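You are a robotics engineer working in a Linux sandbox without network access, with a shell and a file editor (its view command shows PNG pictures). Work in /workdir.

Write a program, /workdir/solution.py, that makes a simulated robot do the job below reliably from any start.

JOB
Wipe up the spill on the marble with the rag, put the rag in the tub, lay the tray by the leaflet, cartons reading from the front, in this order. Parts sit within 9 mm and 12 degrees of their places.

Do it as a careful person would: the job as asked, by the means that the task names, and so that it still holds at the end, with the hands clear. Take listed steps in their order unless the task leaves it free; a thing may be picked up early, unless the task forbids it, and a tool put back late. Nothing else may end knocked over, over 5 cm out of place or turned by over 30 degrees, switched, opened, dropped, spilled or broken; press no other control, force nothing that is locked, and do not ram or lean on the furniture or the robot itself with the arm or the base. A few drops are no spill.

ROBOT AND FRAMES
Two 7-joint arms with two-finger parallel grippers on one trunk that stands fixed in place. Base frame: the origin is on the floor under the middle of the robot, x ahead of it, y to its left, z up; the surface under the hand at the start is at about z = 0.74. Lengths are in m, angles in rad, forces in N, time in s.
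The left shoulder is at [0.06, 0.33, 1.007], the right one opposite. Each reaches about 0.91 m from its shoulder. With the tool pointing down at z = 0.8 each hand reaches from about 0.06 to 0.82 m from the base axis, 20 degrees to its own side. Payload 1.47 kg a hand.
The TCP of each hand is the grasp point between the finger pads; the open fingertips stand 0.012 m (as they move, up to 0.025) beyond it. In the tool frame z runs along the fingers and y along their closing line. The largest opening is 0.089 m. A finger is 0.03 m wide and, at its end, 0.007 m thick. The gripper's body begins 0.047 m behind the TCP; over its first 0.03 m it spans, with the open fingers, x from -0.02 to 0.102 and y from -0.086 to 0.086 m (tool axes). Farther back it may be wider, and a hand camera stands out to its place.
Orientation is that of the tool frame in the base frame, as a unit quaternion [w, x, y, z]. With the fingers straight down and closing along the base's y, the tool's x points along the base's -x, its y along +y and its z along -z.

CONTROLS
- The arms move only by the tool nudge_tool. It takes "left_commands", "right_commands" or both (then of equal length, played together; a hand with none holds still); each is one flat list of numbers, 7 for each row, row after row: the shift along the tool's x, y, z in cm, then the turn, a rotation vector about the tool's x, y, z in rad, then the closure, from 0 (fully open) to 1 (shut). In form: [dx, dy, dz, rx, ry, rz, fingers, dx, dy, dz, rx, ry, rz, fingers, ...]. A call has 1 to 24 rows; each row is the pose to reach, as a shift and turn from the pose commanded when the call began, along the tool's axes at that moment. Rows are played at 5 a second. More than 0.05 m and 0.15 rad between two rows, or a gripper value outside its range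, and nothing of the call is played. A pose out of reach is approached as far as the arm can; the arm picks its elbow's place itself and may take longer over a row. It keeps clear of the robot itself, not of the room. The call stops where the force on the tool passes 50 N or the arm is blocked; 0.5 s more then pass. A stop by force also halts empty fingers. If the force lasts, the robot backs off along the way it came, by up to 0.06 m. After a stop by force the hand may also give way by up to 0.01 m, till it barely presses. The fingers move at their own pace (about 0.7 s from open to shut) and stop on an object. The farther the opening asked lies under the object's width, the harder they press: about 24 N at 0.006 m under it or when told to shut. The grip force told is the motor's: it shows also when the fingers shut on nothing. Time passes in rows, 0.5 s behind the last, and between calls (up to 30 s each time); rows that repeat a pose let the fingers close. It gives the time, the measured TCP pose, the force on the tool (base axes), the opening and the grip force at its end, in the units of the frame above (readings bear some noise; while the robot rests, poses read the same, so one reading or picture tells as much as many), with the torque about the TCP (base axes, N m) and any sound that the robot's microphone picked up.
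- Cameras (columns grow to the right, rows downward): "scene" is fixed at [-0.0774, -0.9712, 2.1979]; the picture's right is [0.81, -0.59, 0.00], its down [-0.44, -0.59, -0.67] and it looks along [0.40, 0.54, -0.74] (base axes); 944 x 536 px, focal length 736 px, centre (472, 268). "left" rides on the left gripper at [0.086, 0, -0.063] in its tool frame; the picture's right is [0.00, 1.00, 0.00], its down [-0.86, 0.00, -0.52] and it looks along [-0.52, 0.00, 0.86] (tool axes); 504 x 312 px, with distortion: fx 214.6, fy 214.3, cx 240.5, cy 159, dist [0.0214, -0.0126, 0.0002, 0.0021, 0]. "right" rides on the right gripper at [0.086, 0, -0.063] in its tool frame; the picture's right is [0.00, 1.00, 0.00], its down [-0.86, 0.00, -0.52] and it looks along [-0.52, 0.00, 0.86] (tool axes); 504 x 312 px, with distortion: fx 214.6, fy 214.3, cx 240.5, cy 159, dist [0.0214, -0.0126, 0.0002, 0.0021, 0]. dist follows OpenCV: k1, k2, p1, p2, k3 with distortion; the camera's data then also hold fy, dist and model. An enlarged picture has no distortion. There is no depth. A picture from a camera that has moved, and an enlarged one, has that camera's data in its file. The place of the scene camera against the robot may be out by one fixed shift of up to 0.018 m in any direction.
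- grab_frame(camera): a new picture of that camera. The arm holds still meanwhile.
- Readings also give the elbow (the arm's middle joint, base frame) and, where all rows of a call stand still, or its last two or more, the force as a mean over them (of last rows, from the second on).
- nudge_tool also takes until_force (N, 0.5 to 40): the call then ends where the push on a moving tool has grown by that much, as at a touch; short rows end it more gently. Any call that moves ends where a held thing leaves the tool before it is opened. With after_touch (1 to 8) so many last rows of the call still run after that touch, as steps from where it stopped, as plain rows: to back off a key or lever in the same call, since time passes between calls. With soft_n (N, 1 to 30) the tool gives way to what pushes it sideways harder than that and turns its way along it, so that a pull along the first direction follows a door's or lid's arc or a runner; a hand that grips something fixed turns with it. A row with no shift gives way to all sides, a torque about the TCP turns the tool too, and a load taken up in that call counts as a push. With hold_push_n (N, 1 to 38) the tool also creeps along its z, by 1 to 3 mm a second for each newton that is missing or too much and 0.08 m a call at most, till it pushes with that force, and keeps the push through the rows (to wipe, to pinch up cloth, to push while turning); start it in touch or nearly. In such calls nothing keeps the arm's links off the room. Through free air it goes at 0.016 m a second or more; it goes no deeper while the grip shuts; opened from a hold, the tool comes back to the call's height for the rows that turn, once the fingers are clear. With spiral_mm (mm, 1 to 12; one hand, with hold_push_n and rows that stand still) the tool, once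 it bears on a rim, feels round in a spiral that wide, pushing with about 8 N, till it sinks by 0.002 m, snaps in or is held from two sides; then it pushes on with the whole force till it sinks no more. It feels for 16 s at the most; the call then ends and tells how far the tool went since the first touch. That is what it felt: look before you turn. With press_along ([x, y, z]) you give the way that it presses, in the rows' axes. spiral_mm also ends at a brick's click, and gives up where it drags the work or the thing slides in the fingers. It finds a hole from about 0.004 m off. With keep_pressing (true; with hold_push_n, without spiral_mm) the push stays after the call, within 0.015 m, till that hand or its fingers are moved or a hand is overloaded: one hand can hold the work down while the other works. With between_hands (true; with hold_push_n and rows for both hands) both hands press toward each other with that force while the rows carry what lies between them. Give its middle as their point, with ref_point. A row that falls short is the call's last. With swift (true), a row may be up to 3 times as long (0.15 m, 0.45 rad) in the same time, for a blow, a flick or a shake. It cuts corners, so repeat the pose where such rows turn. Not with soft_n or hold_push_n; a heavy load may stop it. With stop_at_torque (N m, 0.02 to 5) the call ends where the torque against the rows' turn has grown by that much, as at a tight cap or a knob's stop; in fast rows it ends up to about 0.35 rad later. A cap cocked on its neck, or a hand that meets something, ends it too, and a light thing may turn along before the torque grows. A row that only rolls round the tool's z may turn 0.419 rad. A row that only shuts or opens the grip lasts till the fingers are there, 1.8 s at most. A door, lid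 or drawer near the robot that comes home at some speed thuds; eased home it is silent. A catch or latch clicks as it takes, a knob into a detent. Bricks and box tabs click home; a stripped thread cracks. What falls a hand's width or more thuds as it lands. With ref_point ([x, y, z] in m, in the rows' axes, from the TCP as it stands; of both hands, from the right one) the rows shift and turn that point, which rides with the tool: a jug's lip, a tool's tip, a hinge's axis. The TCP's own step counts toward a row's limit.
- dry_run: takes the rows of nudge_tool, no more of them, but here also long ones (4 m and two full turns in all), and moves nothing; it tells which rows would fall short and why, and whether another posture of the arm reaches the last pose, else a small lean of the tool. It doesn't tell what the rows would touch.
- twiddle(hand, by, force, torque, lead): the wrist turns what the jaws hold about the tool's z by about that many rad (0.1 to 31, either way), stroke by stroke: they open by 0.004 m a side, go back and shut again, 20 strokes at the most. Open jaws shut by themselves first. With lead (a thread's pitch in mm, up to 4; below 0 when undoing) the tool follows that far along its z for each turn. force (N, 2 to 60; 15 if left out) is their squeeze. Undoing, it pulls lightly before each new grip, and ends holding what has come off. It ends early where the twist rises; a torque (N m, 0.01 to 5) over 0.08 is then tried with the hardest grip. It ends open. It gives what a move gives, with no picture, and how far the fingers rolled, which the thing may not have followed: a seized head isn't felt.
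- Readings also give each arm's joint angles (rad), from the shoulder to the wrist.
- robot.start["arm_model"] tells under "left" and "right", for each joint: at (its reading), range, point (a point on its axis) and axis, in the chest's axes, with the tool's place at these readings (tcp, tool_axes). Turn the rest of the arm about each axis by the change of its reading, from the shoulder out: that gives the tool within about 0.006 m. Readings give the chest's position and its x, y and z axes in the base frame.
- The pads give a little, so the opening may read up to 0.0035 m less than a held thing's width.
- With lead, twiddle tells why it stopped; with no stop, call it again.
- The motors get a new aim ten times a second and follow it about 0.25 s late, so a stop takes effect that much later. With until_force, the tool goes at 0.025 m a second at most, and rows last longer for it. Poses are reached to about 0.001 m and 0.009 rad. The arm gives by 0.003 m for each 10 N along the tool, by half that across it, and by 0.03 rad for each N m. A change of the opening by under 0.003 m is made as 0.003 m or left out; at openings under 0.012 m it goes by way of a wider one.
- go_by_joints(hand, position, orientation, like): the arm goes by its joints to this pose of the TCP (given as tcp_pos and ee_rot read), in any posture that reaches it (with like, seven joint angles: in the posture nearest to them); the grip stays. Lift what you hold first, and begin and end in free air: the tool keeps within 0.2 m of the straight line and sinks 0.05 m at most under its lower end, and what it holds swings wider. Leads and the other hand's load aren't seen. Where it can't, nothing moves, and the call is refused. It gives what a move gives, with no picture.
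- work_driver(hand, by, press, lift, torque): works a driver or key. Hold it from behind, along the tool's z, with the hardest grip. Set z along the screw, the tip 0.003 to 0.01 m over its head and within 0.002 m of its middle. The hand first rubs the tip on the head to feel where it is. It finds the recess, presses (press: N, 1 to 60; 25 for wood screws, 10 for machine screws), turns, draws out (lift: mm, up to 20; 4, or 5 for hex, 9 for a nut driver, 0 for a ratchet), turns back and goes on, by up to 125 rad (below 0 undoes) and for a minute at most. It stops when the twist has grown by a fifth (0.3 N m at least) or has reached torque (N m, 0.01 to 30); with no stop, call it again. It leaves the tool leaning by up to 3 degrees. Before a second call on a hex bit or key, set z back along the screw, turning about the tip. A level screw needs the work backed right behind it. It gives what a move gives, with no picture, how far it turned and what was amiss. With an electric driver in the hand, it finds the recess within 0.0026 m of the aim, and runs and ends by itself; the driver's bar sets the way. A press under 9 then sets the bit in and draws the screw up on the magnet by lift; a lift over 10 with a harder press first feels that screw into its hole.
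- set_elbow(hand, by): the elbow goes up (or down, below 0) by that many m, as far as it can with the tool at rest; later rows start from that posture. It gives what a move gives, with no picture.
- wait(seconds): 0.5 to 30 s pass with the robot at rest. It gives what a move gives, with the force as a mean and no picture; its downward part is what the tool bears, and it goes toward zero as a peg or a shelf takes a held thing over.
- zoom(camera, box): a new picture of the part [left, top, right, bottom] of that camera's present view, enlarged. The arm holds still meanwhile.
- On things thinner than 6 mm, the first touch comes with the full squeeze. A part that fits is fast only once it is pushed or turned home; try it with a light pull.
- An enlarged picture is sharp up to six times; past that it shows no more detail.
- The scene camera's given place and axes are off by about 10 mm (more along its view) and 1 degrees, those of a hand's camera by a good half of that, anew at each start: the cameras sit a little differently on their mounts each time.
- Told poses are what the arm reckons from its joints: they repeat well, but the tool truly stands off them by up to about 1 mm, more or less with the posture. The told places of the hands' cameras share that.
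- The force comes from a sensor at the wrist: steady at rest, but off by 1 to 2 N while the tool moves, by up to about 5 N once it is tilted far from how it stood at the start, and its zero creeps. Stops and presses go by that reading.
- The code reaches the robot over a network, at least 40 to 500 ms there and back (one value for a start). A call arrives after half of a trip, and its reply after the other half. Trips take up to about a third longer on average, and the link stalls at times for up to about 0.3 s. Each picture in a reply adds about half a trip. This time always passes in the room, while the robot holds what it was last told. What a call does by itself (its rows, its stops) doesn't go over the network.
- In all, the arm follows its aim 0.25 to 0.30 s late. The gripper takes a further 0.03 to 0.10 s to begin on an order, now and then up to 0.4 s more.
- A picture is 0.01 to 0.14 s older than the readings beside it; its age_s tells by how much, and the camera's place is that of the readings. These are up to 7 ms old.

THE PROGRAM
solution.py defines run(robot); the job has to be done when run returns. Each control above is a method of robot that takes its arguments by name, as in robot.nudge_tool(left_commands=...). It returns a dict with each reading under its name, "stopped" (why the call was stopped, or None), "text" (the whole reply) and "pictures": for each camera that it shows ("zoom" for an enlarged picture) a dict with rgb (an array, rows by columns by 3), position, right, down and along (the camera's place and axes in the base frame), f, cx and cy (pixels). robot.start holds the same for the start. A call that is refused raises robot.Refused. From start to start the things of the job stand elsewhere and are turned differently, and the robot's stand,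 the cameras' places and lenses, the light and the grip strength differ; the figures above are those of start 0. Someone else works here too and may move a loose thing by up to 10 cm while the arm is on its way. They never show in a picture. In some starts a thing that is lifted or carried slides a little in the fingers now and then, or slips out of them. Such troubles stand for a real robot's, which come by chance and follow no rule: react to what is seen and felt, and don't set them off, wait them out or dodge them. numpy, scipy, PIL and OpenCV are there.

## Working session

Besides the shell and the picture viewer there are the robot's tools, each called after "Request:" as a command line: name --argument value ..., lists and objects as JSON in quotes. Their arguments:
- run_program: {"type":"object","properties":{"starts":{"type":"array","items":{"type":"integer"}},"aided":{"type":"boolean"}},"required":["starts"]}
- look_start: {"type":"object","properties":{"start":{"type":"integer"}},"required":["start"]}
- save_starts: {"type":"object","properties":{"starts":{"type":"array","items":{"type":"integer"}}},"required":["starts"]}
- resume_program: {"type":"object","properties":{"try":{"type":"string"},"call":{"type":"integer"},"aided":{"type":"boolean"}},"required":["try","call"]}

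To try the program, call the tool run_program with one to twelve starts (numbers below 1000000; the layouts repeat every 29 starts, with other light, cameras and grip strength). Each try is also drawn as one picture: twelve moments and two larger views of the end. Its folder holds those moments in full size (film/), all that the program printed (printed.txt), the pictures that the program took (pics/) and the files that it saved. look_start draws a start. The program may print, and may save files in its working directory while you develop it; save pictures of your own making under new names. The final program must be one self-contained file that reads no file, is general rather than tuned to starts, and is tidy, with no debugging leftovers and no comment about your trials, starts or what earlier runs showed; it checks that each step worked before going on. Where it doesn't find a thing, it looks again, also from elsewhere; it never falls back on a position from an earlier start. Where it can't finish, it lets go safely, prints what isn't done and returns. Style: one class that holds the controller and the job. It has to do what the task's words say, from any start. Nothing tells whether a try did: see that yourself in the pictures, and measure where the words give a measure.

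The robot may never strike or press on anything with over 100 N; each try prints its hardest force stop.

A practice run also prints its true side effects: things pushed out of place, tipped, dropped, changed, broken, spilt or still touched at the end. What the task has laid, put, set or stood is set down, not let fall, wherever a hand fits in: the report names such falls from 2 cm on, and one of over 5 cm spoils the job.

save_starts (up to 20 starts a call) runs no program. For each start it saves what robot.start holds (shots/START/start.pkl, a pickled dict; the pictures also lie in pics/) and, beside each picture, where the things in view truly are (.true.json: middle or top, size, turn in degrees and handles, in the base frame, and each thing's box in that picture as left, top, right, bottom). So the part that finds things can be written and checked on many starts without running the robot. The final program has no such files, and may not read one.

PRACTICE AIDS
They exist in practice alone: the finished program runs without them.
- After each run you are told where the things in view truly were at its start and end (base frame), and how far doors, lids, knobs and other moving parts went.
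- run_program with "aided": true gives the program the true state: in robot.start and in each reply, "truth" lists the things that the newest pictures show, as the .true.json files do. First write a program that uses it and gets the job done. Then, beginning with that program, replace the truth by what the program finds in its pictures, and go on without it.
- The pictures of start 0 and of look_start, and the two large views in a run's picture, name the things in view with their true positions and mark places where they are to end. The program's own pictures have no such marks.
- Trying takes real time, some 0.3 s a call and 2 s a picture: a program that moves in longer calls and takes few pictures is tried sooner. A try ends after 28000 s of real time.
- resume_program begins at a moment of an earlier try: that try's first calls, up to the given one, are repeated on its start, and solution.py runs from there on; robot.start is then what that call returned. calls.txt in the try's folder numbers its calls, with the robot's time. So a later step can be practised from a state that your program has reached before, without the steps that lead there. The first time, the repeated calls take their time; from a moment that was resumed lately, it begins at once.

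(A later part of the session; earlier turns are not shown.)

View /workdir/tmp/m0.png

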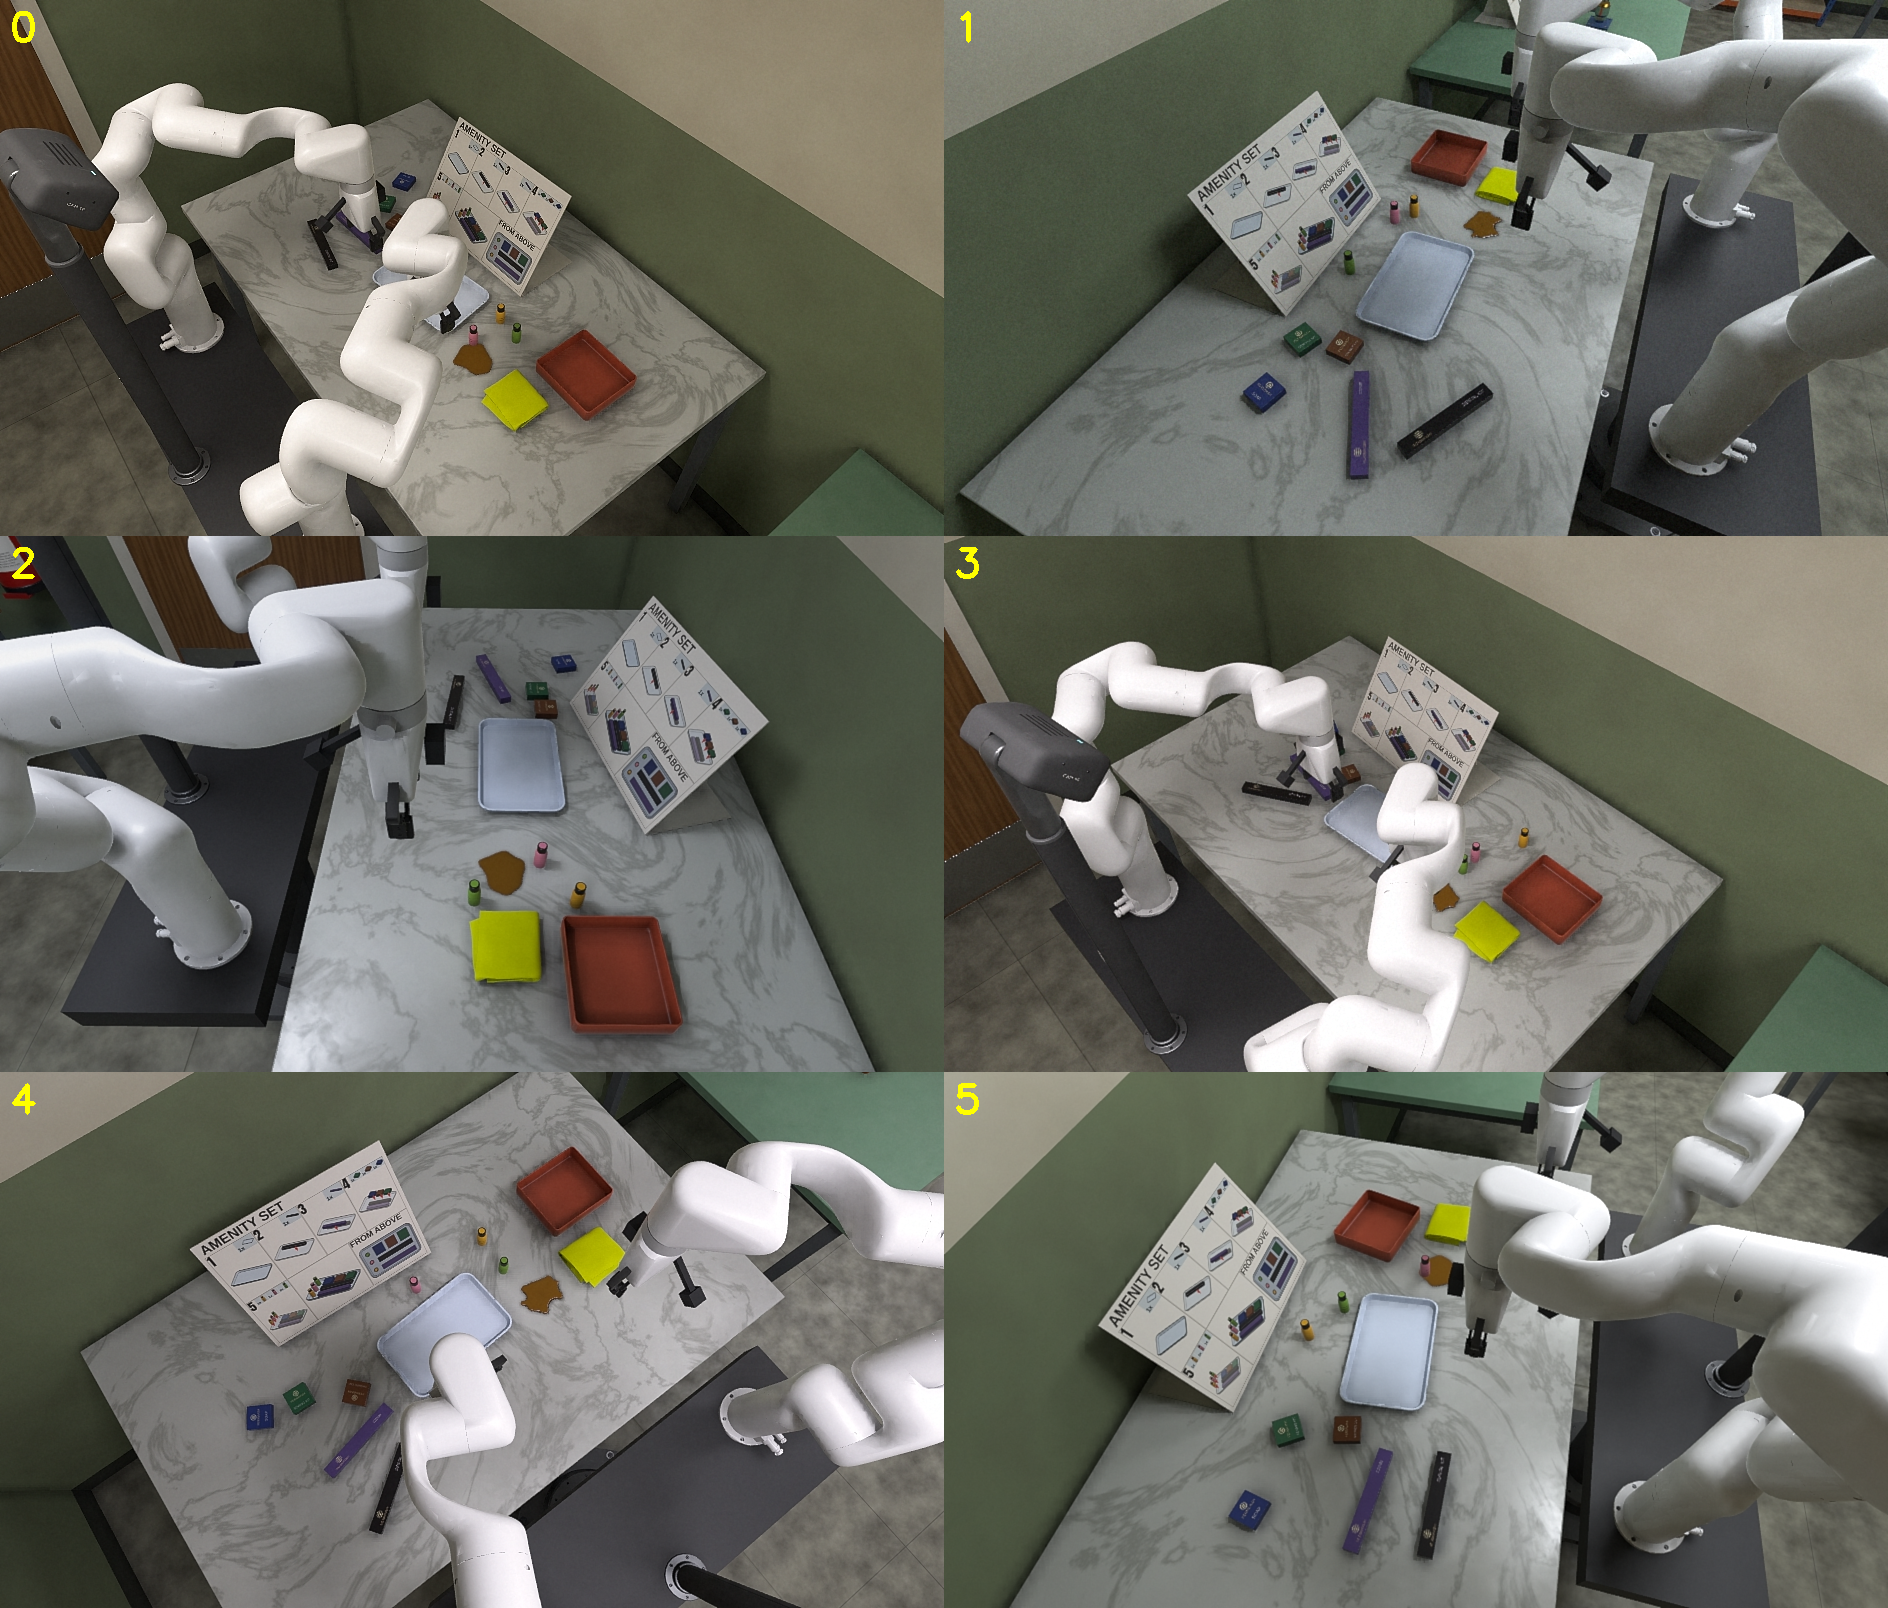

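View /workdir/tmp/m6.png

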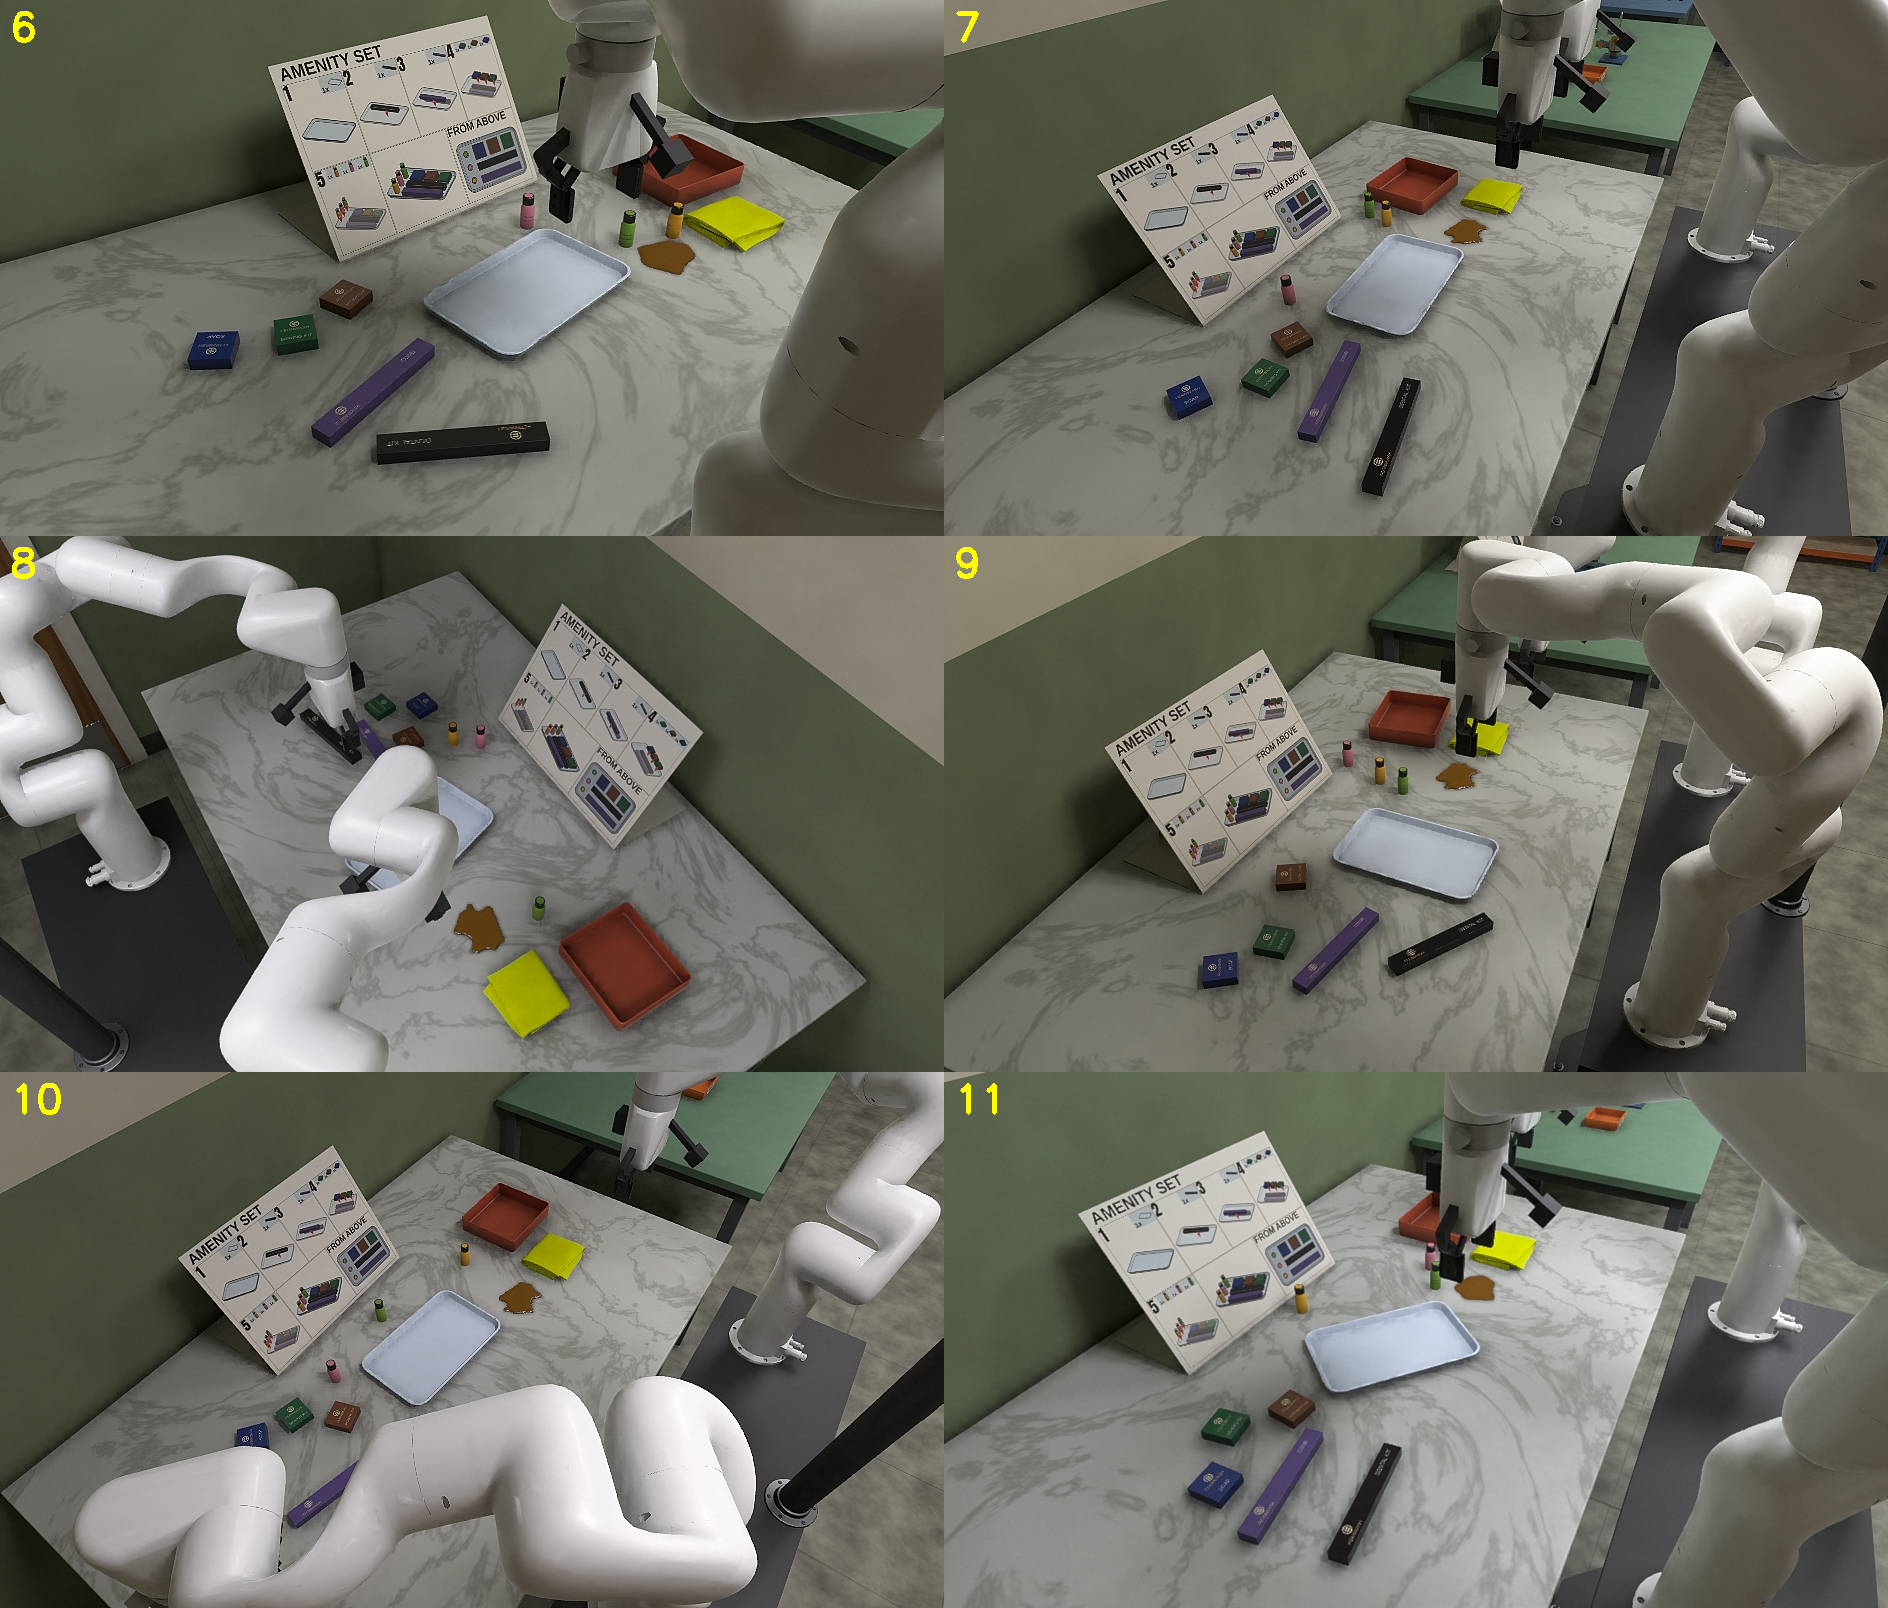

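```bash
cd /workdir; python3 -c "
import json,pickle
names=['rag','tub','guest tray','leaflet','dental kit carton','comb carton','soap carton','shower cap carton','sewing kit carton','shampoo bottle','conditioner bottle','bath gel bottle']
allnames=set()
print('  ',' | '.join(n[:13].ljust(15) for n in names))
for s in range(29):
    T={}
    for c in ('scene','left','right'):
        for t in json.load(open(f'shots/{s}/pics/000_{c}.true.json'))['things']: T[t['name']]=t
    allnames|=set(T)
    out=[]
    for n in names:
        t=T.get(n)
        if t is None: out.append('-'.ljust(15)); continue
        c=t.get('centre',t.get('top'))
        out.append('%3d,%4d,%4s'%(c[0]*1000,c[1]*1000,int(t['yaw']) if 'yaw' in t else '')+('T' if t.get('tilt') else ''))
    print('%2d'%s,'|'.join(out))
print(allnames)
for s in range(29):
    d=pickle.load(open(f'shots/{s}/start.pkl','rb'))
    p=d['pictures']
    print(s,d['left_tcp_pos'],d['right_tcp_pos'],p['scene']['position'].round(2),p['scene']['f'],p['scene']['rgb'].shape[:2],p['left']['f'],p['left']['rgb'].shape[:2], d['chest position'])
"
```

```text
   rag             | tub             | guest tray      | leaflet         | dental kit ca   | comb carton     | soap carton     | shower cap ca   | sewing kit ca   | shampoo bottl   | conditioner b   | bath gel bott  
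 0 558,-302,    |728,-350, -90|599,  97, -80|852, 148, -87|454, 406,-102|560, 385, -86|778, 484, 116|664, 344, -73|679, 440, -52|672,-165,-137|585,-106, -84|680, -94,   9
 1 558,-202,    |728,-250, -90|617, 202, -87|-              |440, 470,-119|572, 536, -62|754, 559, 164|674, 414, -93|757, 433,-111|770, 229,  53|756,  37,  91|723,  -4,  18
 2 558,-352,    |728,-400, -90|599,  81, -90|-              |451, 293, -97|548, 388, -71|737, 453, -77|673, 265, -90|657, 336, -89|501,-261, -94|625,-179, 114|683,-264,  76
 3 558,-302,    |728,-350, -90|597,  93, -83|-              |471, 381, -59|579, 367, -98|731, 482,-115|655, 300,-109|683, 403, -86|647,-139, 106|696,-135,-108|816,-188,  80
 4 558,-302,    |728,-350, -90|612,  95, -86|-              |403, 386, -54|527, 386, -77|700, 536, -30|618, 334,  43|684, 443, -93|659,-111, 172|744,  84, 124|749,-114,-141
 5 558,-302,    |735,-243,  78|605, 102, -84|-              |439, 400, -88|558, 422, -93|761, 494,-100|639, 304, -75|752, 334, -56|740,  20,-125|585,-130,-108|793, 111,  26
 6 558,-302,    |728,-350, -90|596,  92, -78|-              |405, 333,  63|532, 373, -69|707, 513,  60|714, 325, -65|680, 414,-108|615,-115,-142|744, -16,-106|592,-198, 136
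 7 558,-302,    |745,-251,  86|596,  87, -87|-              |429, 394, -78|556, 367, -77|739, 483,-117|678, 310,-114|661, 398, -88|781,-106,-161|752, 224, -48|727, -91,  63
 8 558,-302,    |728,-350, -90|560,  82,  19|-              |525, 428, -78|596, 331, -90|745, 400, -83|667, 325,  88|661, 447, -80|663,-182,-151|799, 233,-133|752, 272,  79
 9 558,-302,    |731,-303, -83|542, 134,  -2|-              |418, 328,-126|571, 404,-102|722, 513, -57|726, 282, -62|674, 430, -81|644, -46,-161|796, -96,  82|703, -61,  97
10 558,-302,    |728,-350, -90|636,  84, -94|-              |508, 436, -87|582, 440,-103|782, 463, -37|674, 328, -71|755, 379,-101|781,  86, 101|753, 266, -77|729,-167, -38
11 558,-352,    |728,-400, -90|610,  58,  51|-              |473, 361, -81|590, 392, -81|670, 441, -86|668, 272, -95|733, 352, -79|631,-158,-161|674,-219, 101|821,  42,  71
12 558,-252,    |728,-300, -90|636, 206, 171|-              |478, 437, -66|572, 442, -91|737, 560,  28|644, 378, -91|777, 418, -87|824,-130,-137|511, -74, -86|655, -37,  26
13 558,-302,    |728,-350, -90|652, 119, -99|-              |512, 446, -82|614, 400, -89|770, 401, -86|708, 321, -97|680, 447, -84|684,-166, -42|595,-111, 103|695, -93,-159
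14 608,-302,    |778,-350, -90|663, 105,  27|-              |567, 435,-103|642, 375, -95|824, 358, -96|719, 344, -98|724, 437, -76|677,-210,  18|593,-109, -25|715,-101,  28
15 558,-302,    |728,-350, -90|593, 138, 158|-              |473, 418,-118|566, 426, -94|767, 427,-109|675, 358, -92|760, 332,-126|605,-112, -38|734, -59, -63|710,-142,-133
16 558,-352,    |728,-400, -90|599,  49,-106|-              |476, 365, -82|571, 384,-110|760, 331, 179|674, 263, -88|669, 359, -84|495,-176,-155|756, -20,  16|744,-270,-112
17 558,-302,    |728,-350, -90|622,  94, -77|-              |428, 314,-118|576, 432, -72|714, 508,-102|754, 336, -85|753, 418,-116|587,-118,  30|710,-221, 134|795, -57,  94
18 558,-302,    |728,-350, -90|635, 106,  62|-              |414, 332,-115|557, 388, -72|694, 503, -64|712, 326, -75|774, 414, -84|660,-200, 130|756,-172, 113|706,-116,-149
19 608,-252,    |778,-300, -90|659, 159, -97|952, 175, -97|574, 468, -76|661, 432, -88|738, 553,-127|746, 374, -95|839, 451, -96|653,-125,  72|615, -70, -15|743, -79,-107
20 558,-302,    |728,-350, -90|633,  81, -82|-              |498, 408,-111|592, 399, -93|740, 501, -87|734, 293,-102|758, 390, -21|780, -45, -97|535,-145,  36|727,-176, -38
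21 558,-302,    |728,-350, -90|640,  95, -82|941,  50, -89|443, 409, -55|595, 372, -79|785, 362, -54|684, 311, -80|690, 412, -71|697,-155, 107|632,-105, -35|783, 195,  50
22 558,-252,    |728,-300, -90|559, 157, 135|-              |491, 460, -91|584, 437, -86|791, 421,-114|700, 368, -86|679, 475,  34|541, -39,  70|776, -46,  50|617, -37, 107
23 558,-302,    |728,-350, -90|570, 121, -88|-              |428, 407,-111|541, 424, -89|775, 485, -77|714, 201, -77|675, 404,-137|583,-133,-122|792, 222,  -8|791,-207,  95
24 558,-352,    |728,-400, -90|611,  79, 173|-              |478, 336,  92|550, 306, -86|705, 425, -50|634, 294,-111|748, 323, -70|648, -75, -98|759,-127, 174|662,-235,  13
25 558,-302,    |728,-350, -90|634, 126, -87|-              |475, 363, -80|570, 425, -84|666, 511, -69|646, 336, -89|691, 420, -41|716,-124,  81|794, -22,  43|582, -84, -70
26 558,-402,    |728,-450, -90|603,  22, -85|-              |451, 301,-106|533, 301, -91|671, 389,  -9|762, 219, -56|639, 294, -92|639,-227, -49|745,-231,-133|804,-105,-149
27 608,-352,    |778,-400, -90|601,  84, -22|-              |527, 336, -89|635, 330, -90|817, 342,-111|728, 273, -99|701, 360,-115|709,-129, 125|816, -87,-137|632,-153, 148
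28 558,-302,    |728,-350, -90|614,  75,-100|-              |435, 373, -67|586, 449, -96|812, 407,-106|768, 301,-105|678, 403, -86|782,  43,-172|782, 156,  46|587,-122,  99
{'shower cap carton', 'guest tray', 'bath gel bottle', 'tub', 'shampoo bottle', 'conditioner bottle', 'dental kit carton', 'soap carton', 'sewing kit carton', 'comb carton', 'leaflet', 'rag'}
0 [0.4477, 0.1187, 1.0236] [0.4282, -0.1764, 1.0474] [-0.08 -0.97  2.2 ] 736.3 (536, 944) 214.6 (312, 504) [-0.0, 0.0001, 1.0069]
1 [0.4204, 0.1933, 1.0253] [0.537, -0.1776, 0.9807] [0.33 0.87 1.57] 507.6 (536, 944) 214.6 (312, 504) [0.0001, -0.0002, 1.007]
2 [0.3876, 0.0558, 1.0558] [0.4084, -0.3039, 1.0615] [ 0.51 -0.75  1.57] 536.6 (536, 944) 214.6 (312, 504) [-0.0001, -0.0001, 1.0069]
3 [0.4474, 0.1178, 1.0045] [0.4041, -0.226, 1.0391] [-0.18 -0.84  2.23] 736.3 (536, 944) 214.6 (312, 504) [0.0002, 0.0, 1.007]
4 [0.4341, 0.1616, 0.9982] [0.4174, -0.2004, 1.0623] [0.31 0.22 1.9 ] 524.6 (536, 944) 214.6 (312, 504) [-0.0, -0.0001, 1.007]
5 [0.4239, 0.1857, 1.0233] [0.3703, -0.1272, 1.0837] [0.43 0.65 1.68] 495.7 (536, 944) 214.6 (312, 504) [-0.0001, 0.0001, 1.0069]
6 [0.4408, 0.1389, 0.9854] [0.4914, -0.24, 1.0011] [-0.09  0.66  1.39] 736.3 (536, 944) 214.6 (312, 504) [0.0, -0.0, 1.007]
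7 [0.3782, 0.1016, 1.08] [0.4027, -0.227, 1.0678] [0.16 0.81 1.42] 557.3 (536, 944) 214.6 (312, 504) [-0.0002, -0.0, 1.007]
8 [0.4861, 0.221, 0.9951] [0.4291, -0.1736, 1.048] [ 0.21 -0.69  1.97] 736.3 (536, 944) 214.6 (312, 504) [0.0001, 0.0, 1.0069]
9 [0.423, 0.1863, 1.0714] [0.428, -0.1785, 1.0162] [0.16 1.11 1.67] 736.3 (536, 944) 214.6 (312, 504) [-0.0001, 0.0, 1.0071]
10 [0.4542, 0.6632, 1.0207] [0.3951, -0.2417, 1.0838] [0.16 0.63 1.73] 560.8 (536, 944) 214.6 (312, 504) [-0.0001, -0.0002, 1.0071]
11 [0.4395, 0.1457, 1.0307] [0.5578, -0.3619, 0.9764] [0.17 0.76 1.42] 593.6 (536, 944) 214.6 (312, 504) [-0.0, 0.0002, 1.0071]
12 [0.439, 0.1473, 1.0618] [0.603, -0.2629, 1.0027] [0.41 0.94 1.43] 553.2 (536, 944) 214.6 (312, 504) [0.0, 0.0001, 1.007]
13 [0.4376, 0.1503, 1.0649] [0.419, -0.1951, 1.0341] [0.46 0.83 1.52] 486.6 (536, 944) 214.6 (312, 504) [0.0002, -0.0001, 1.0069]
14 [0.4947, 0.2004, 0.9886] [0.4285, -0.261, 1.0844] [ 0.24 -1.04  1.61] 736.3 (536, 944) 214.6 (312, 504) [0.0, -0.0001, 1.0068]
15 [0.4396, 0.1447, 1.0417] [0.4295, -0.1714, 1.0121] [0.07 0.72 1.43] 590.9 (536, 944) 214.6 (312, 504) [-0.0001, -0.0, 1.0073]
16 [0.4521, 0.0984, 0.9753] [0.3979, -0.237, 1.0459] [ 0.3  -0.56  1.7 ] 632.9 (536, 944) 214.6 (312, 504) [0.0, -0.0, 1.007]
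17 [0.4436, 0.1298, 1.0155] [0.4787, -0.2706, 1.0256] [ 0.26 -0.88  1.84] 736.3 (536, 944) 214.6 (312, 504) [0.0, 0.0002, 1.007]
18 [0.4393, 0.1453, 1.0096] [0.4132, -0.2087, 1.0777] [0.43 0.89 1.43] 541.9 (536, 944) 214.6 (312, 504) [0.0001, -0.0001, 1.0068]
19 [0.5816, 0.2879, 0.9948] [0.4589, -0.2048, 1.0062] [0.3  0.63 1.72] 493.9 (536, 944) 214.6 (312, 504) [0.0, 0.0, 1.007]
20 [0.446, 0.1215, 0.9797] [0.4096, -0.2155, 1.0635] [ 0.35 -0.72  1.53] 644.6 (536, 944) 214.6 (312, 504) [-0.0001, 0.0001, 1.0071]
21 [0.5857, 0.1797, 0.9737] [0.4054, -0.2232, 1.0307] [-0.04 -0.98  2.19] 736.3 (536, 944) 214.6 (312, 504) [0.0002, -0.0, 1.0069]
22 [0.4194, 0.1963, 1.0407] [0.4333, -0.1626, 1.0238] [0.4  0.31 1.86] 463.6 (536, 944) 214.6 (312, 504) [-0.0, 0.0001, 1.0069]
23 [0.4494, 0.1106, 1.0556] [0.5084, -0.2654, 0.9773] [0.1  1.07 1.64] 714.4 (536, 944) 214.6 (312, 504) [0.0001, 0.0, 1.007]
24 [0.3715, 0.1261, 1.0793] [0.4089, -0.2171, 1.0428] [0.17 0.65 2.01] 661.2 (536, 944) 214.6 (312, 504) [0.0002, -0.0, 1.0069]
25 [0.4483, 0.1162, 1.0505] [0.4108, -0.213, 1.0249] [0.31 0.82 1.49] 531.5 (536, 944) 214.6 (312, 504) [0.0001, -0.0, 1.0069]
26 [0.4489, 0.1126, 0.9994] [0.5613, -0.3207, 1.0269] [-0.01 -1.16  2.13] 736.3 (536, 944) 214.6 (312, 504) [-0.0001, 0.0001, 1.007]
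27 [0.4812, 0.628, 1.0469] [0.4108, -0.2722, 1.0529] [0.49 0.89 1.57] 626.5 (536, 944) 214.6 (312, 504) [-0.0001, -0.0, 1.0071]
28 [0.4456, 0.1244, 0.995] [0.4283, -0.1757, 1.0627] [ 0.23 -1.02  1.65] 736.3 (536, 944) 214.6 (312, 504) [0.0, -0.0001, 1.0071]
```

Request:
look_start --start 9

```text
time_s: 0.0
left_tcp_pos: [0.423, 0.1863, 1.0714]
left_ee_rot: [-0.001, 0.0, 1.0, 0.001]
left_wrist_force: [0.0, 0.0, 0.0]
left_torque: [0.0, 0.0, 0.0]
left_opening: 0.0887
left_finger_force: 0.1
left_joint angles: [0.675, -0.309, -0.251, 2.046, -0.077, 1.398, -2.693]
left_elbow: [0.0361, 0.3661, 1.302]
right_tcp_pos: [0.428, -0.1785, 1.0162]
right_ee_rot: [0.001, 0.0, 1.0, -0.001]
right_wrist_force: [0.0, 0.0, 0.0]
right_torque: [0.0, 0.0, 0.0]
right_opening: 0.0887
right_finger_force: 0.1
right_joint angles: [1.429, -0.454, -0.878, 2.162, -0.36, 1.299, -2.435]
right_elbow: [0.0858, -0.433, 1.285]
chest position: [-0.0001, 0.0, 1.0071]
chest axes: [[1.0, 0.0004, 0.0], [-0.0004, 1.0, 0.0], [0.0, 0.0, 1.0]]
pictures: runs/003_start9/pics/000_scene.png, runs/003_start9/pics/000_right.png, runs/003_start9/pics/000_left.png
```

```bash
cd /workdir; cat > solution.py <<'EOF'
import numpy as np, pickle, cv2
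def run(robot):
    s = robot.start
    print([k for k in s])
    print(s.get('truth'))
    print([a for a in dir(robot) if not a.startswith('_')])
    r = robot.zoom(camera='scene', box=[260,10,560,270])
    print(r['text'])
    z = r['pictures']['zoom']
    print({k:(v.shape if k=='rgb' else v) for k,v in z.items()})
    r = robot.zoom(camera='scene', box=[380,100,540,215])
    z = r['pictures']['zoom']
    print({k:(v.shape if k=='rgb' else v) for k,v in z.items()})
    r = robot.zoom(camera='left', box=[150,200,350,312])
    z = r['pictures']['zoom']
    print({k:(v.shape if k=='rgb' else v) for k,v in z.items()})
    r = robot.zoom(camera='left', box=[0,0,504,312])
    z = r['pictures']['zoom']
    print({k:(v.shape if k=='rgb' else v) for k,v in z.items()})
    r = robot.grab_frame(camera='left')
    print(r['text'])
    r = robot.nudge_tool(left_commands=[0,0,-1,0,0,0,0])
    print(r['text'], r['pictures'].keys())
    r = robot.dry_run(left_commands=[-50,0,-1,0,0,0,0])
    print(r)
EOF
```

```text
(no output)
```

Request:
run_program --starts '[6]' --aided true

```text
start 6: the program ran to its end; ended at 4 s after 7 calls; force stops 0; side effects: none; picture: runs/004_start6/film.png
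truly, at the start (base frame, m): rag middle [0.558, -0.302, 0.751], its own corners [[0.521, -0.237, 0.743], [0.513, -0.254, 0.745], [0.494, -0.254, 0.743], [0.511, -0.241, 0.758]], 30% lying open; tub top [0.728, -0.35, 0.744], turned -90.0 degrees; guest tray middle [0.596, 0.092, 0.748], turned -78.0 degrees; dental kit carton middle [0.405, 0.333, 0.749], turned 63.0 degrees; comb carton middle [0.532, 0.373, 0.749], turned -69.0 degrees; soap carton middle [0.707, 0.513, 0.749], turned 60.0 degrees; shower cap carton middle [0.714, 0.325, 0.749], turned -65.0 degrees; sewing kit carton middle [0.68, 0.414, 0.749], turned -108.0 degrees; shampoo bottle middle [0.615, -0.115, 0.769], turned -142.0 degrees; conditioner bottle middle [0.744, -0.016, 0.769], turned -106.0 degrees; bath gel bottle middle [0.592, -0.198, 0.769], turned 136.0 degrees; tub middle [0.728, -0.35, 0.76], turned -90.0 degrees
truly, at the end (base frame, m): rag middle [0.558, -0.302, 0.751], its own corners [[0.521, -0.237, 0.743], [0.513, -0.254, 0.745], [0.494, -0.254, 0.743], [0.511, -0.241, 0.758]], 30% lying open; tub top [0.728, -0.35, 0.744], turned -90.0 degrees; guest tray middle [0.596, 0.092, 0.748], turned -78.0 degrees; dental kit carton middle [0.405, 0.333, 0.749], turned 63.0 degrees; comb carton middle [0.532, 0.373, 0.749], turned -69.0 degrees; soap carton middle [0.707, 0.513, 0.749], turned 60.0 degrees; shower cap carton middle [0.714, 0.325, 0.749], turned -65.0 degrees; sewing kit carton middle [0.68, 0.414, 0.749], turned -108.0 degrees; shampoo bottle middle [0.615, -0.115, 0.769], turned -142.0 degrees; conditioner bottle middle [0.744, -0.016, 0.769], turned -106.0 degrees; bath gel bottle middle [0.592, -0.198, 0.769], turned 136.0 degrees; tub middle [0.728,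 -0.35, 0.76], turned -90.0 degrees
ght_finger_force: 0.0
right_joint angles: [1.295, -0.232, -1.005, 2.066, -0.209, 1.208, -2.768]
right_elbow: [0.0921, -0.3809, 1.2992]
left joints allow a turn about the tool's z of: [0.349, -5.76]
chest position: [0.0, -0.0, 1.007]
chest axes: [[1.0, 0.0, 0.0], [0.0, 1.0, 0.0], [0.0, 0.0, 1.0]] dict_keys([])
{'stopped': None, 'text': 'left hand would fall short: row 1 (row 1: the arm is stretched; short by 0.229 m and 0.0 rad; no clear posture reaches the last pose from here)', 'left hand would fall short': 'row 1 (row 1: the arm is stretched; short by 0.229 m and 0.0 rad; no clear posture reaches the last pose from here)', 'truth': [{'name': 'rag', 'centre': [0.558, -0.302, 0.751], 'corners': [[0.494, -0.254, 0.743], [0.504, -0.361, 0.751], [0.605, -0.36, 0.751], [0.612, -0.241, 0.746]], 'top_z': 0.764, 'own_corners': [[0.521, -0.237, 0.743], [0.513, -0.254, 0.745], [0.494, -0.254, 0.743], [0.511, -0.241, 0.758]], 'lies_open': 0.3}, {'name': 'tub', 'top': [0.728, -0.35, 0.744], 'size': [0.174, 0.154], 'yaw': -90.0}, {'name': 'guest tray', 'centre': [0.596, 0.092, 0.748], 'size': [0.284, 0.178, 0.016], 'yaw': -78.0, 'tilt': 0, 'foot_top_z': [0.74, 0.756]}, {'name': 'dental kit carton', 'centre': [0.405, 0.333, 0.749], 'size': [0.19, 0.028, 0.018], 'yaw': 63.0, 'tilt': 0, 'foot_top_z': [0.74, 0.758]}, {'name': 'comb carton', 'centre': [0.532, 0.373, 0.749], 'size': [0.19, 0.028, 0.018], 'yaw': -69.0, 'tilt': 0, 'foot_top_z': [0.74, 0.758]}, {'name': 'soap carton', 'centre': [0.707, 0.513, 0.749], 'size': [0.052, 0.053, 0.018], 'yaw': 60.0, 'tilt': 0, 'foot_top_z': [0.74, 0.758]}, {'name': 'shower cap carton', 'centre': [0.714, 0.325, 0.749], 'size': [0.052, 0.053, 0.018], 'yaw': -65.0, 'tilt': 0, 'foot_top_z': [0.74, 0.758]}, {'name':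 'sewing kit carton', 'centre': [0.68, 0.414, 0.749], 'size': [0.052, 0.053, 0.018], 'yaw': -108.0, 'tilt': 0, 'foot_top_z': [0.74, 0.758]}, {'name': 'shampoo bottle', 'centre': [0.615, -0.115, 0.769], 'size': [0.023, 0.023, 0.058], 'yaw': -142.0, 'tilt': 0, 'foot_top_z': [0.74, 0.798]}, {'name': 'conditioner bottle', 'centre': [0.744, -0.016, 0.769], 'size': [0.023, 0.023, 0.058], 'yaw': -106.0, 'tilt': 0, 'foot_top_z': [0.74, 0.798]}, {'name': 'bath gel bottle', 'centre': [0.592, -0.198, 0.769], 'size': [0.023, 0.023, 0.058], 'yaw': 136.0, 'tilt': 0, 'foot_top_z': [0.74, 0.798]}, {'name': 'tub', 'centre': [0.728, -0.35, 0.76], 'size': [0.18, 0.16, 0.04], 'yaw': -90.0, 'tilt': 0, 'foot_top_z': [0.74, 0.78]}], 'pictures': {}}
```

```bash
cd /workdir; ls -R runs/004_start6; cut -c1-600 runs/004_start6/printed.txt; cat runs/004_start6/calls.txt
```

```text
runs/004_start6:
calls.txt
film
film.png
pics
printed.txt
solution.py

runs/004_start6/film:
00_0s.png
01_0s.png
02_0s.png
03_0s.png
04_0s.png
05_0s.png
06_4s.png
07_4s.png
08_4s.png
09_4s.png
10_4s.png
11_4s.png

runs/004_start6/pics:
000_left.json
000_left.png
000_right.json
000_right.png
000_scene.json
000_scene.png
001_zoom.json
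001_zoom.png
002_zoom.json
002_zoom.png
003_zoom.json
003_zoom.png
004_zoom.json
004_zoom.png
005_left.json
005_left.png
['stopped', 'text', 'time_s', 'left_tcp_pos', 'left_ee_rot', 'left_wrist_force', 'left_torque', 'left_opening', 'left_finger_force', 'left_joint angles', 'left_elbow', 'right_tcp_pos', 'right_ee_rot', 'right_wrist_force', 'right_torque', 'right_opening', 'right_finger_force', 'right_joint angles', 'right_elbow', 'chest position', 'chest axes', 'truth', 'pictures', 'arm_model']
[{'name': 'rag', 'centre': [0.558, -0.302, 0.751], 'corners': [[0.494, -0.254, 0.743], [0.504, -0.361, 0.751], [0.605, -0.36, 0.751], [0.612, -0.241, 0.746]], 'top_z': 0.764, 'own_corners': [[0.521, -0.237, 0.743], [0.513, -0.254, 0.745], [0.494, -0.254, 0.743], [0.511, -0.241, 0.758]], 'lies_open': 0.3}, {'name': 'tub', 'top': [0.728, -0.35, 0.744], 'size': [0.174, 0.154], 'yaw': -90.0}, {'name': 'guest tray', 'centre': [0.596, 0.092, 0.748], 'size': [0.284, 0.178, 0.016], 'yaw': -78.0, 'tilt': 0, 'foot_top_z': [0.74, 0.756]}, {'name': 'dental kit carton', 'centre': [0.405, 0.333, 0.749], 'si
['Refused', 'start']
2.06 times; it has an f, cx and cy of its own
{'position': array([-0.0865,  0.6613,  1.3914]), 'right': array([-0.5647, -0.8253,  0.    ]), 'down': array([-0.4768,  0.3262, -0.8162]), 'along': array([ 0.6737, -0.4609, -0.5777]), 'f': 1518.0, 'cx': 599.8, 'cy': 531.9, 'age_s': 0.083, 'rgb': (536, 944, 3)}
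{'position': array([-0.0865,  0.6613,  1.3914]), 'right': array([-0.5647, -0.8253,  0.    ]), 'down': array([-0.4768,  0.3262, -0.8162]), 'along': array([ 0.6737, -0.4609, -0.5777]), 'f': 3431.9, 'cx': 527.9, 'cy': 783.0, 'age_s': 0.049, 'rgb': (536, 944, 3)}
{'position': array([0.3516, 0.1388, 1.0479]), 'right': array([ 1.8e-03,  1.0e+00, -2.0e-04]), 'down': array([ 0.8562, -0.0015,  0.5166]), 'along': array([ 0.5166, -0.0011, -0.8562]), 'f': 543.6, 'cx': 228.9, 'cy': -87.9, 'age_s': 0.048, 'rgb': (313, 504, 3)}
{'position': array([0.3515, 0.1389, 1.0479]), 'right': array([ 1.4e-03,  1.0e+00, -2.0e-04]), 'down': array([ 0.8562, -0.0012,  0.5166]), 'along': array([ 0.5166, -0.0009, -0.8562]), 'f': 213.1, 'cx': 241.8, 'cy': 159.5, 'age_s': 0.041, 'rgb': (313, 504, 3)}
taken
time_s: 3.4
left_tcp_pos: [0.4404, 0.139, 0.9955]
left_ee_rot: [0.0, 0.001, 1.0, 0.0]
left_wrist_force: [-0.2, -0.2, 0.0]
left_torque: [0.04, -0.02, 0.0]
left_opening: 0.0887
left_finger_force: 0.1
left_joint angles: [0.696, -0.168, -0.218, 2.135, -0.038, 1.171, -2.646]
left_elbow: [0.0691, 0.3379, 1.3041]
right_tcp_pos: [0.4913, -0.2402, 1.0011]
right_ee_rot: [0.0, -0.002, 1.0, 0.0]
right_wrist_force: [0.1, -0.1, 0.1]
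right_torque: [0.02, 0.01, 0.0]
right_opening: 0.0887
right_finger_force: 0.0
right_joint angles: [1.295, -0.232, -1.005, 2.066, -0.209, 1.208, -2.768]
right_elbow: [0.0921, -0.3809, 1.2992]
left joints allow a turn about the tool's z of: [0.349, -5.76]
chest position: [0.0, -0.0, 1.007]
chest axes: [[1.0, 0.0, 0.0], [0.0, 1.0, 0.0], [0.0, 0.0, 1.0]] dict_keys([])
{'stopped': None, 'text': 'left hand would fall short: row 1 (row 1: the arm is stretched; short by 0.229 m and 0.0 rad; no clear posture reaches the last pose from here)', 'left hand would fall short': 'row 1 (row 1: the arm is stretched; short by 0.229 m and 0.0 rad; no clear posture reaches the last pose from here)', 'truth': [{'name': 'rag', 'centre': [0.558, -0.302, 0.751], 'corners': [[0.494, -0.254, 0.743], [0.504, -0.361, 0.751], [0.605, -0.36, 0.751], [0.612, -0.241, 0.746]], 'top_z': 0.764, 'own_corners': [[0.521, -0.237, 0.743], [0.513, -0.254, 0.745], [0.494, -0.254, 0.743], [0.511
1 0.2 s zoom
2 0.7 s zoom
3 1.2 s zoom
4 1.7 s zoom
5 2.1 s grab_frame
6 3.4 s nudge_tool
7 3.8 s dry_run
```

View /workdir/runs/003_start9/pics/000_scene.png

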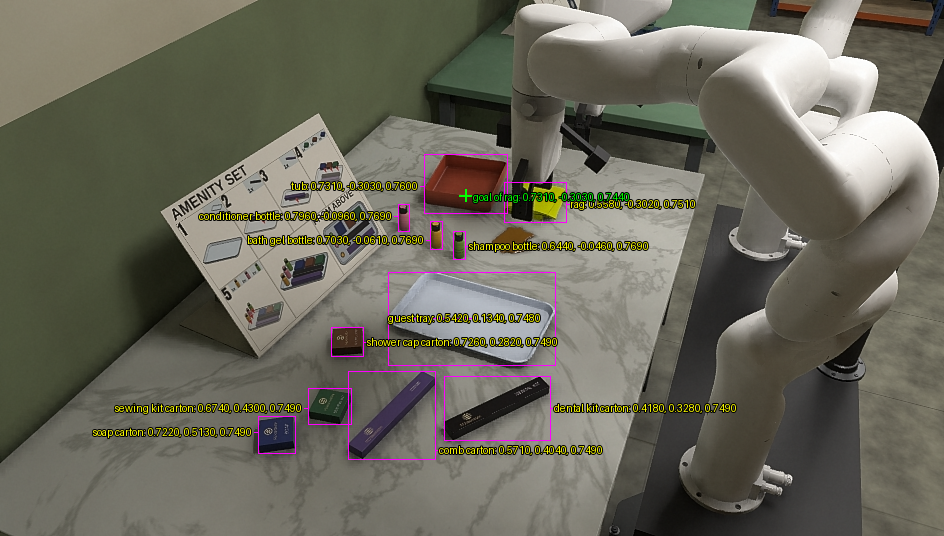

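View /workdir/runs/004_start6/pics/001_zoom.png

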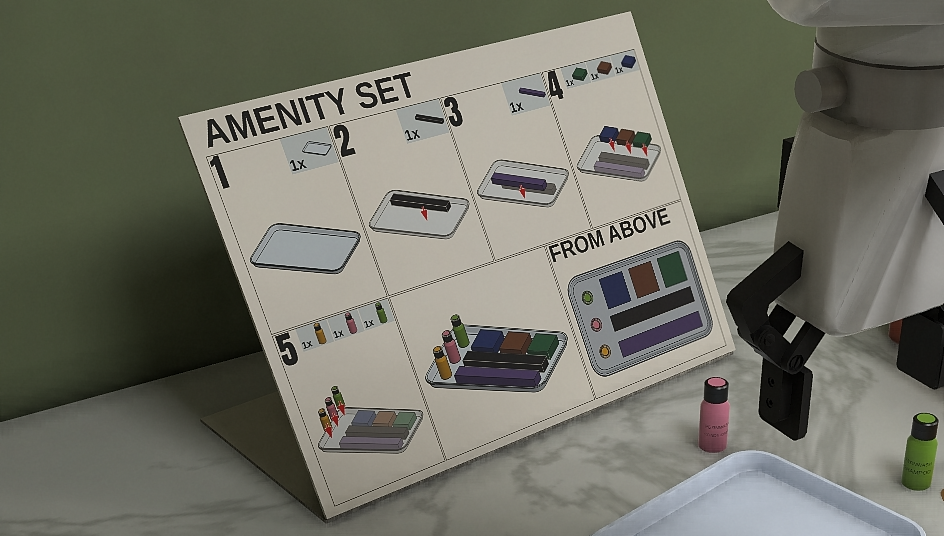

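View /workdir/runs/004_start6/pics/002_zoom.png

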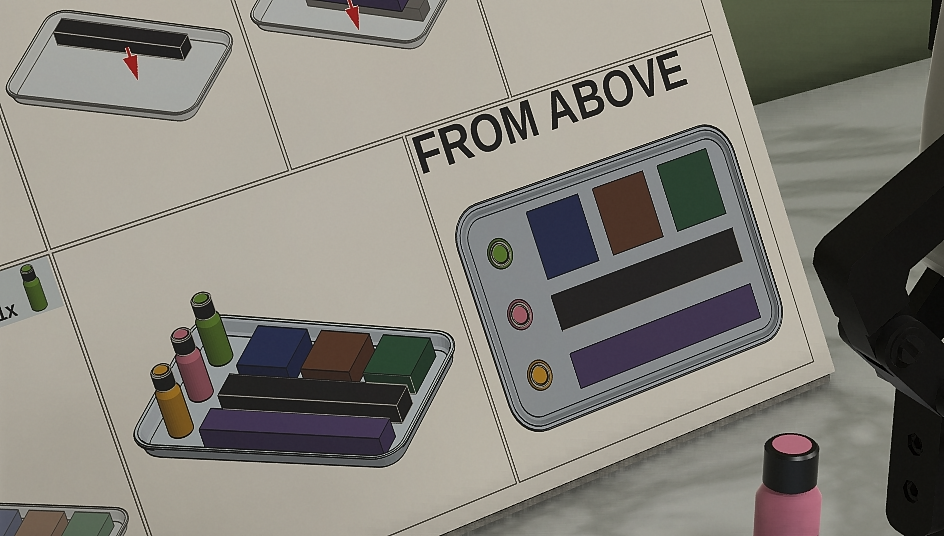

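```bash
cd /workdir; cat > tmp/leaf_all.py <<'EOF'
import pickle, cv2, numpy as np
tiles=[]
for s in range(29):
    d=pickle.load(open(f'shots/{s}/start.pkl','rb'))
    p=d['pictures']['scene']; im=p['rgb']
    # crop around a rough leaflet place
    P=np.array([0.90,0.03,0.82])-p['position']
    u=p['cx']+p['f']*P@p['right']/(P@p['along']); v=p['cy']+p['f']*P@p['down']/(P@p['along'])
    r=p['f']*0.2/(P@p['along'])
    k=300/(2*r)
    M=np.array([[k,0,150-k*u],[0,k,150-k*v]])
    t=cv2.warpAffine(im[...,::-1],M,(300,300),flags=cv2.INTER_CUBIC)
    cv2.putText(t,str(s),(5,25),0,0.8,(0,255,255),2)
    tiles.append(t)
tiles.append(np.zeros_like(t))
cv2.imwrite('tmp/leaf_all.png',np.vstack([np.hstack(tiles[i:i+6]) for i in range(0,30,6)]))
EOF
python3 tmp/leaf_all.py
```

```text
(no output)
```

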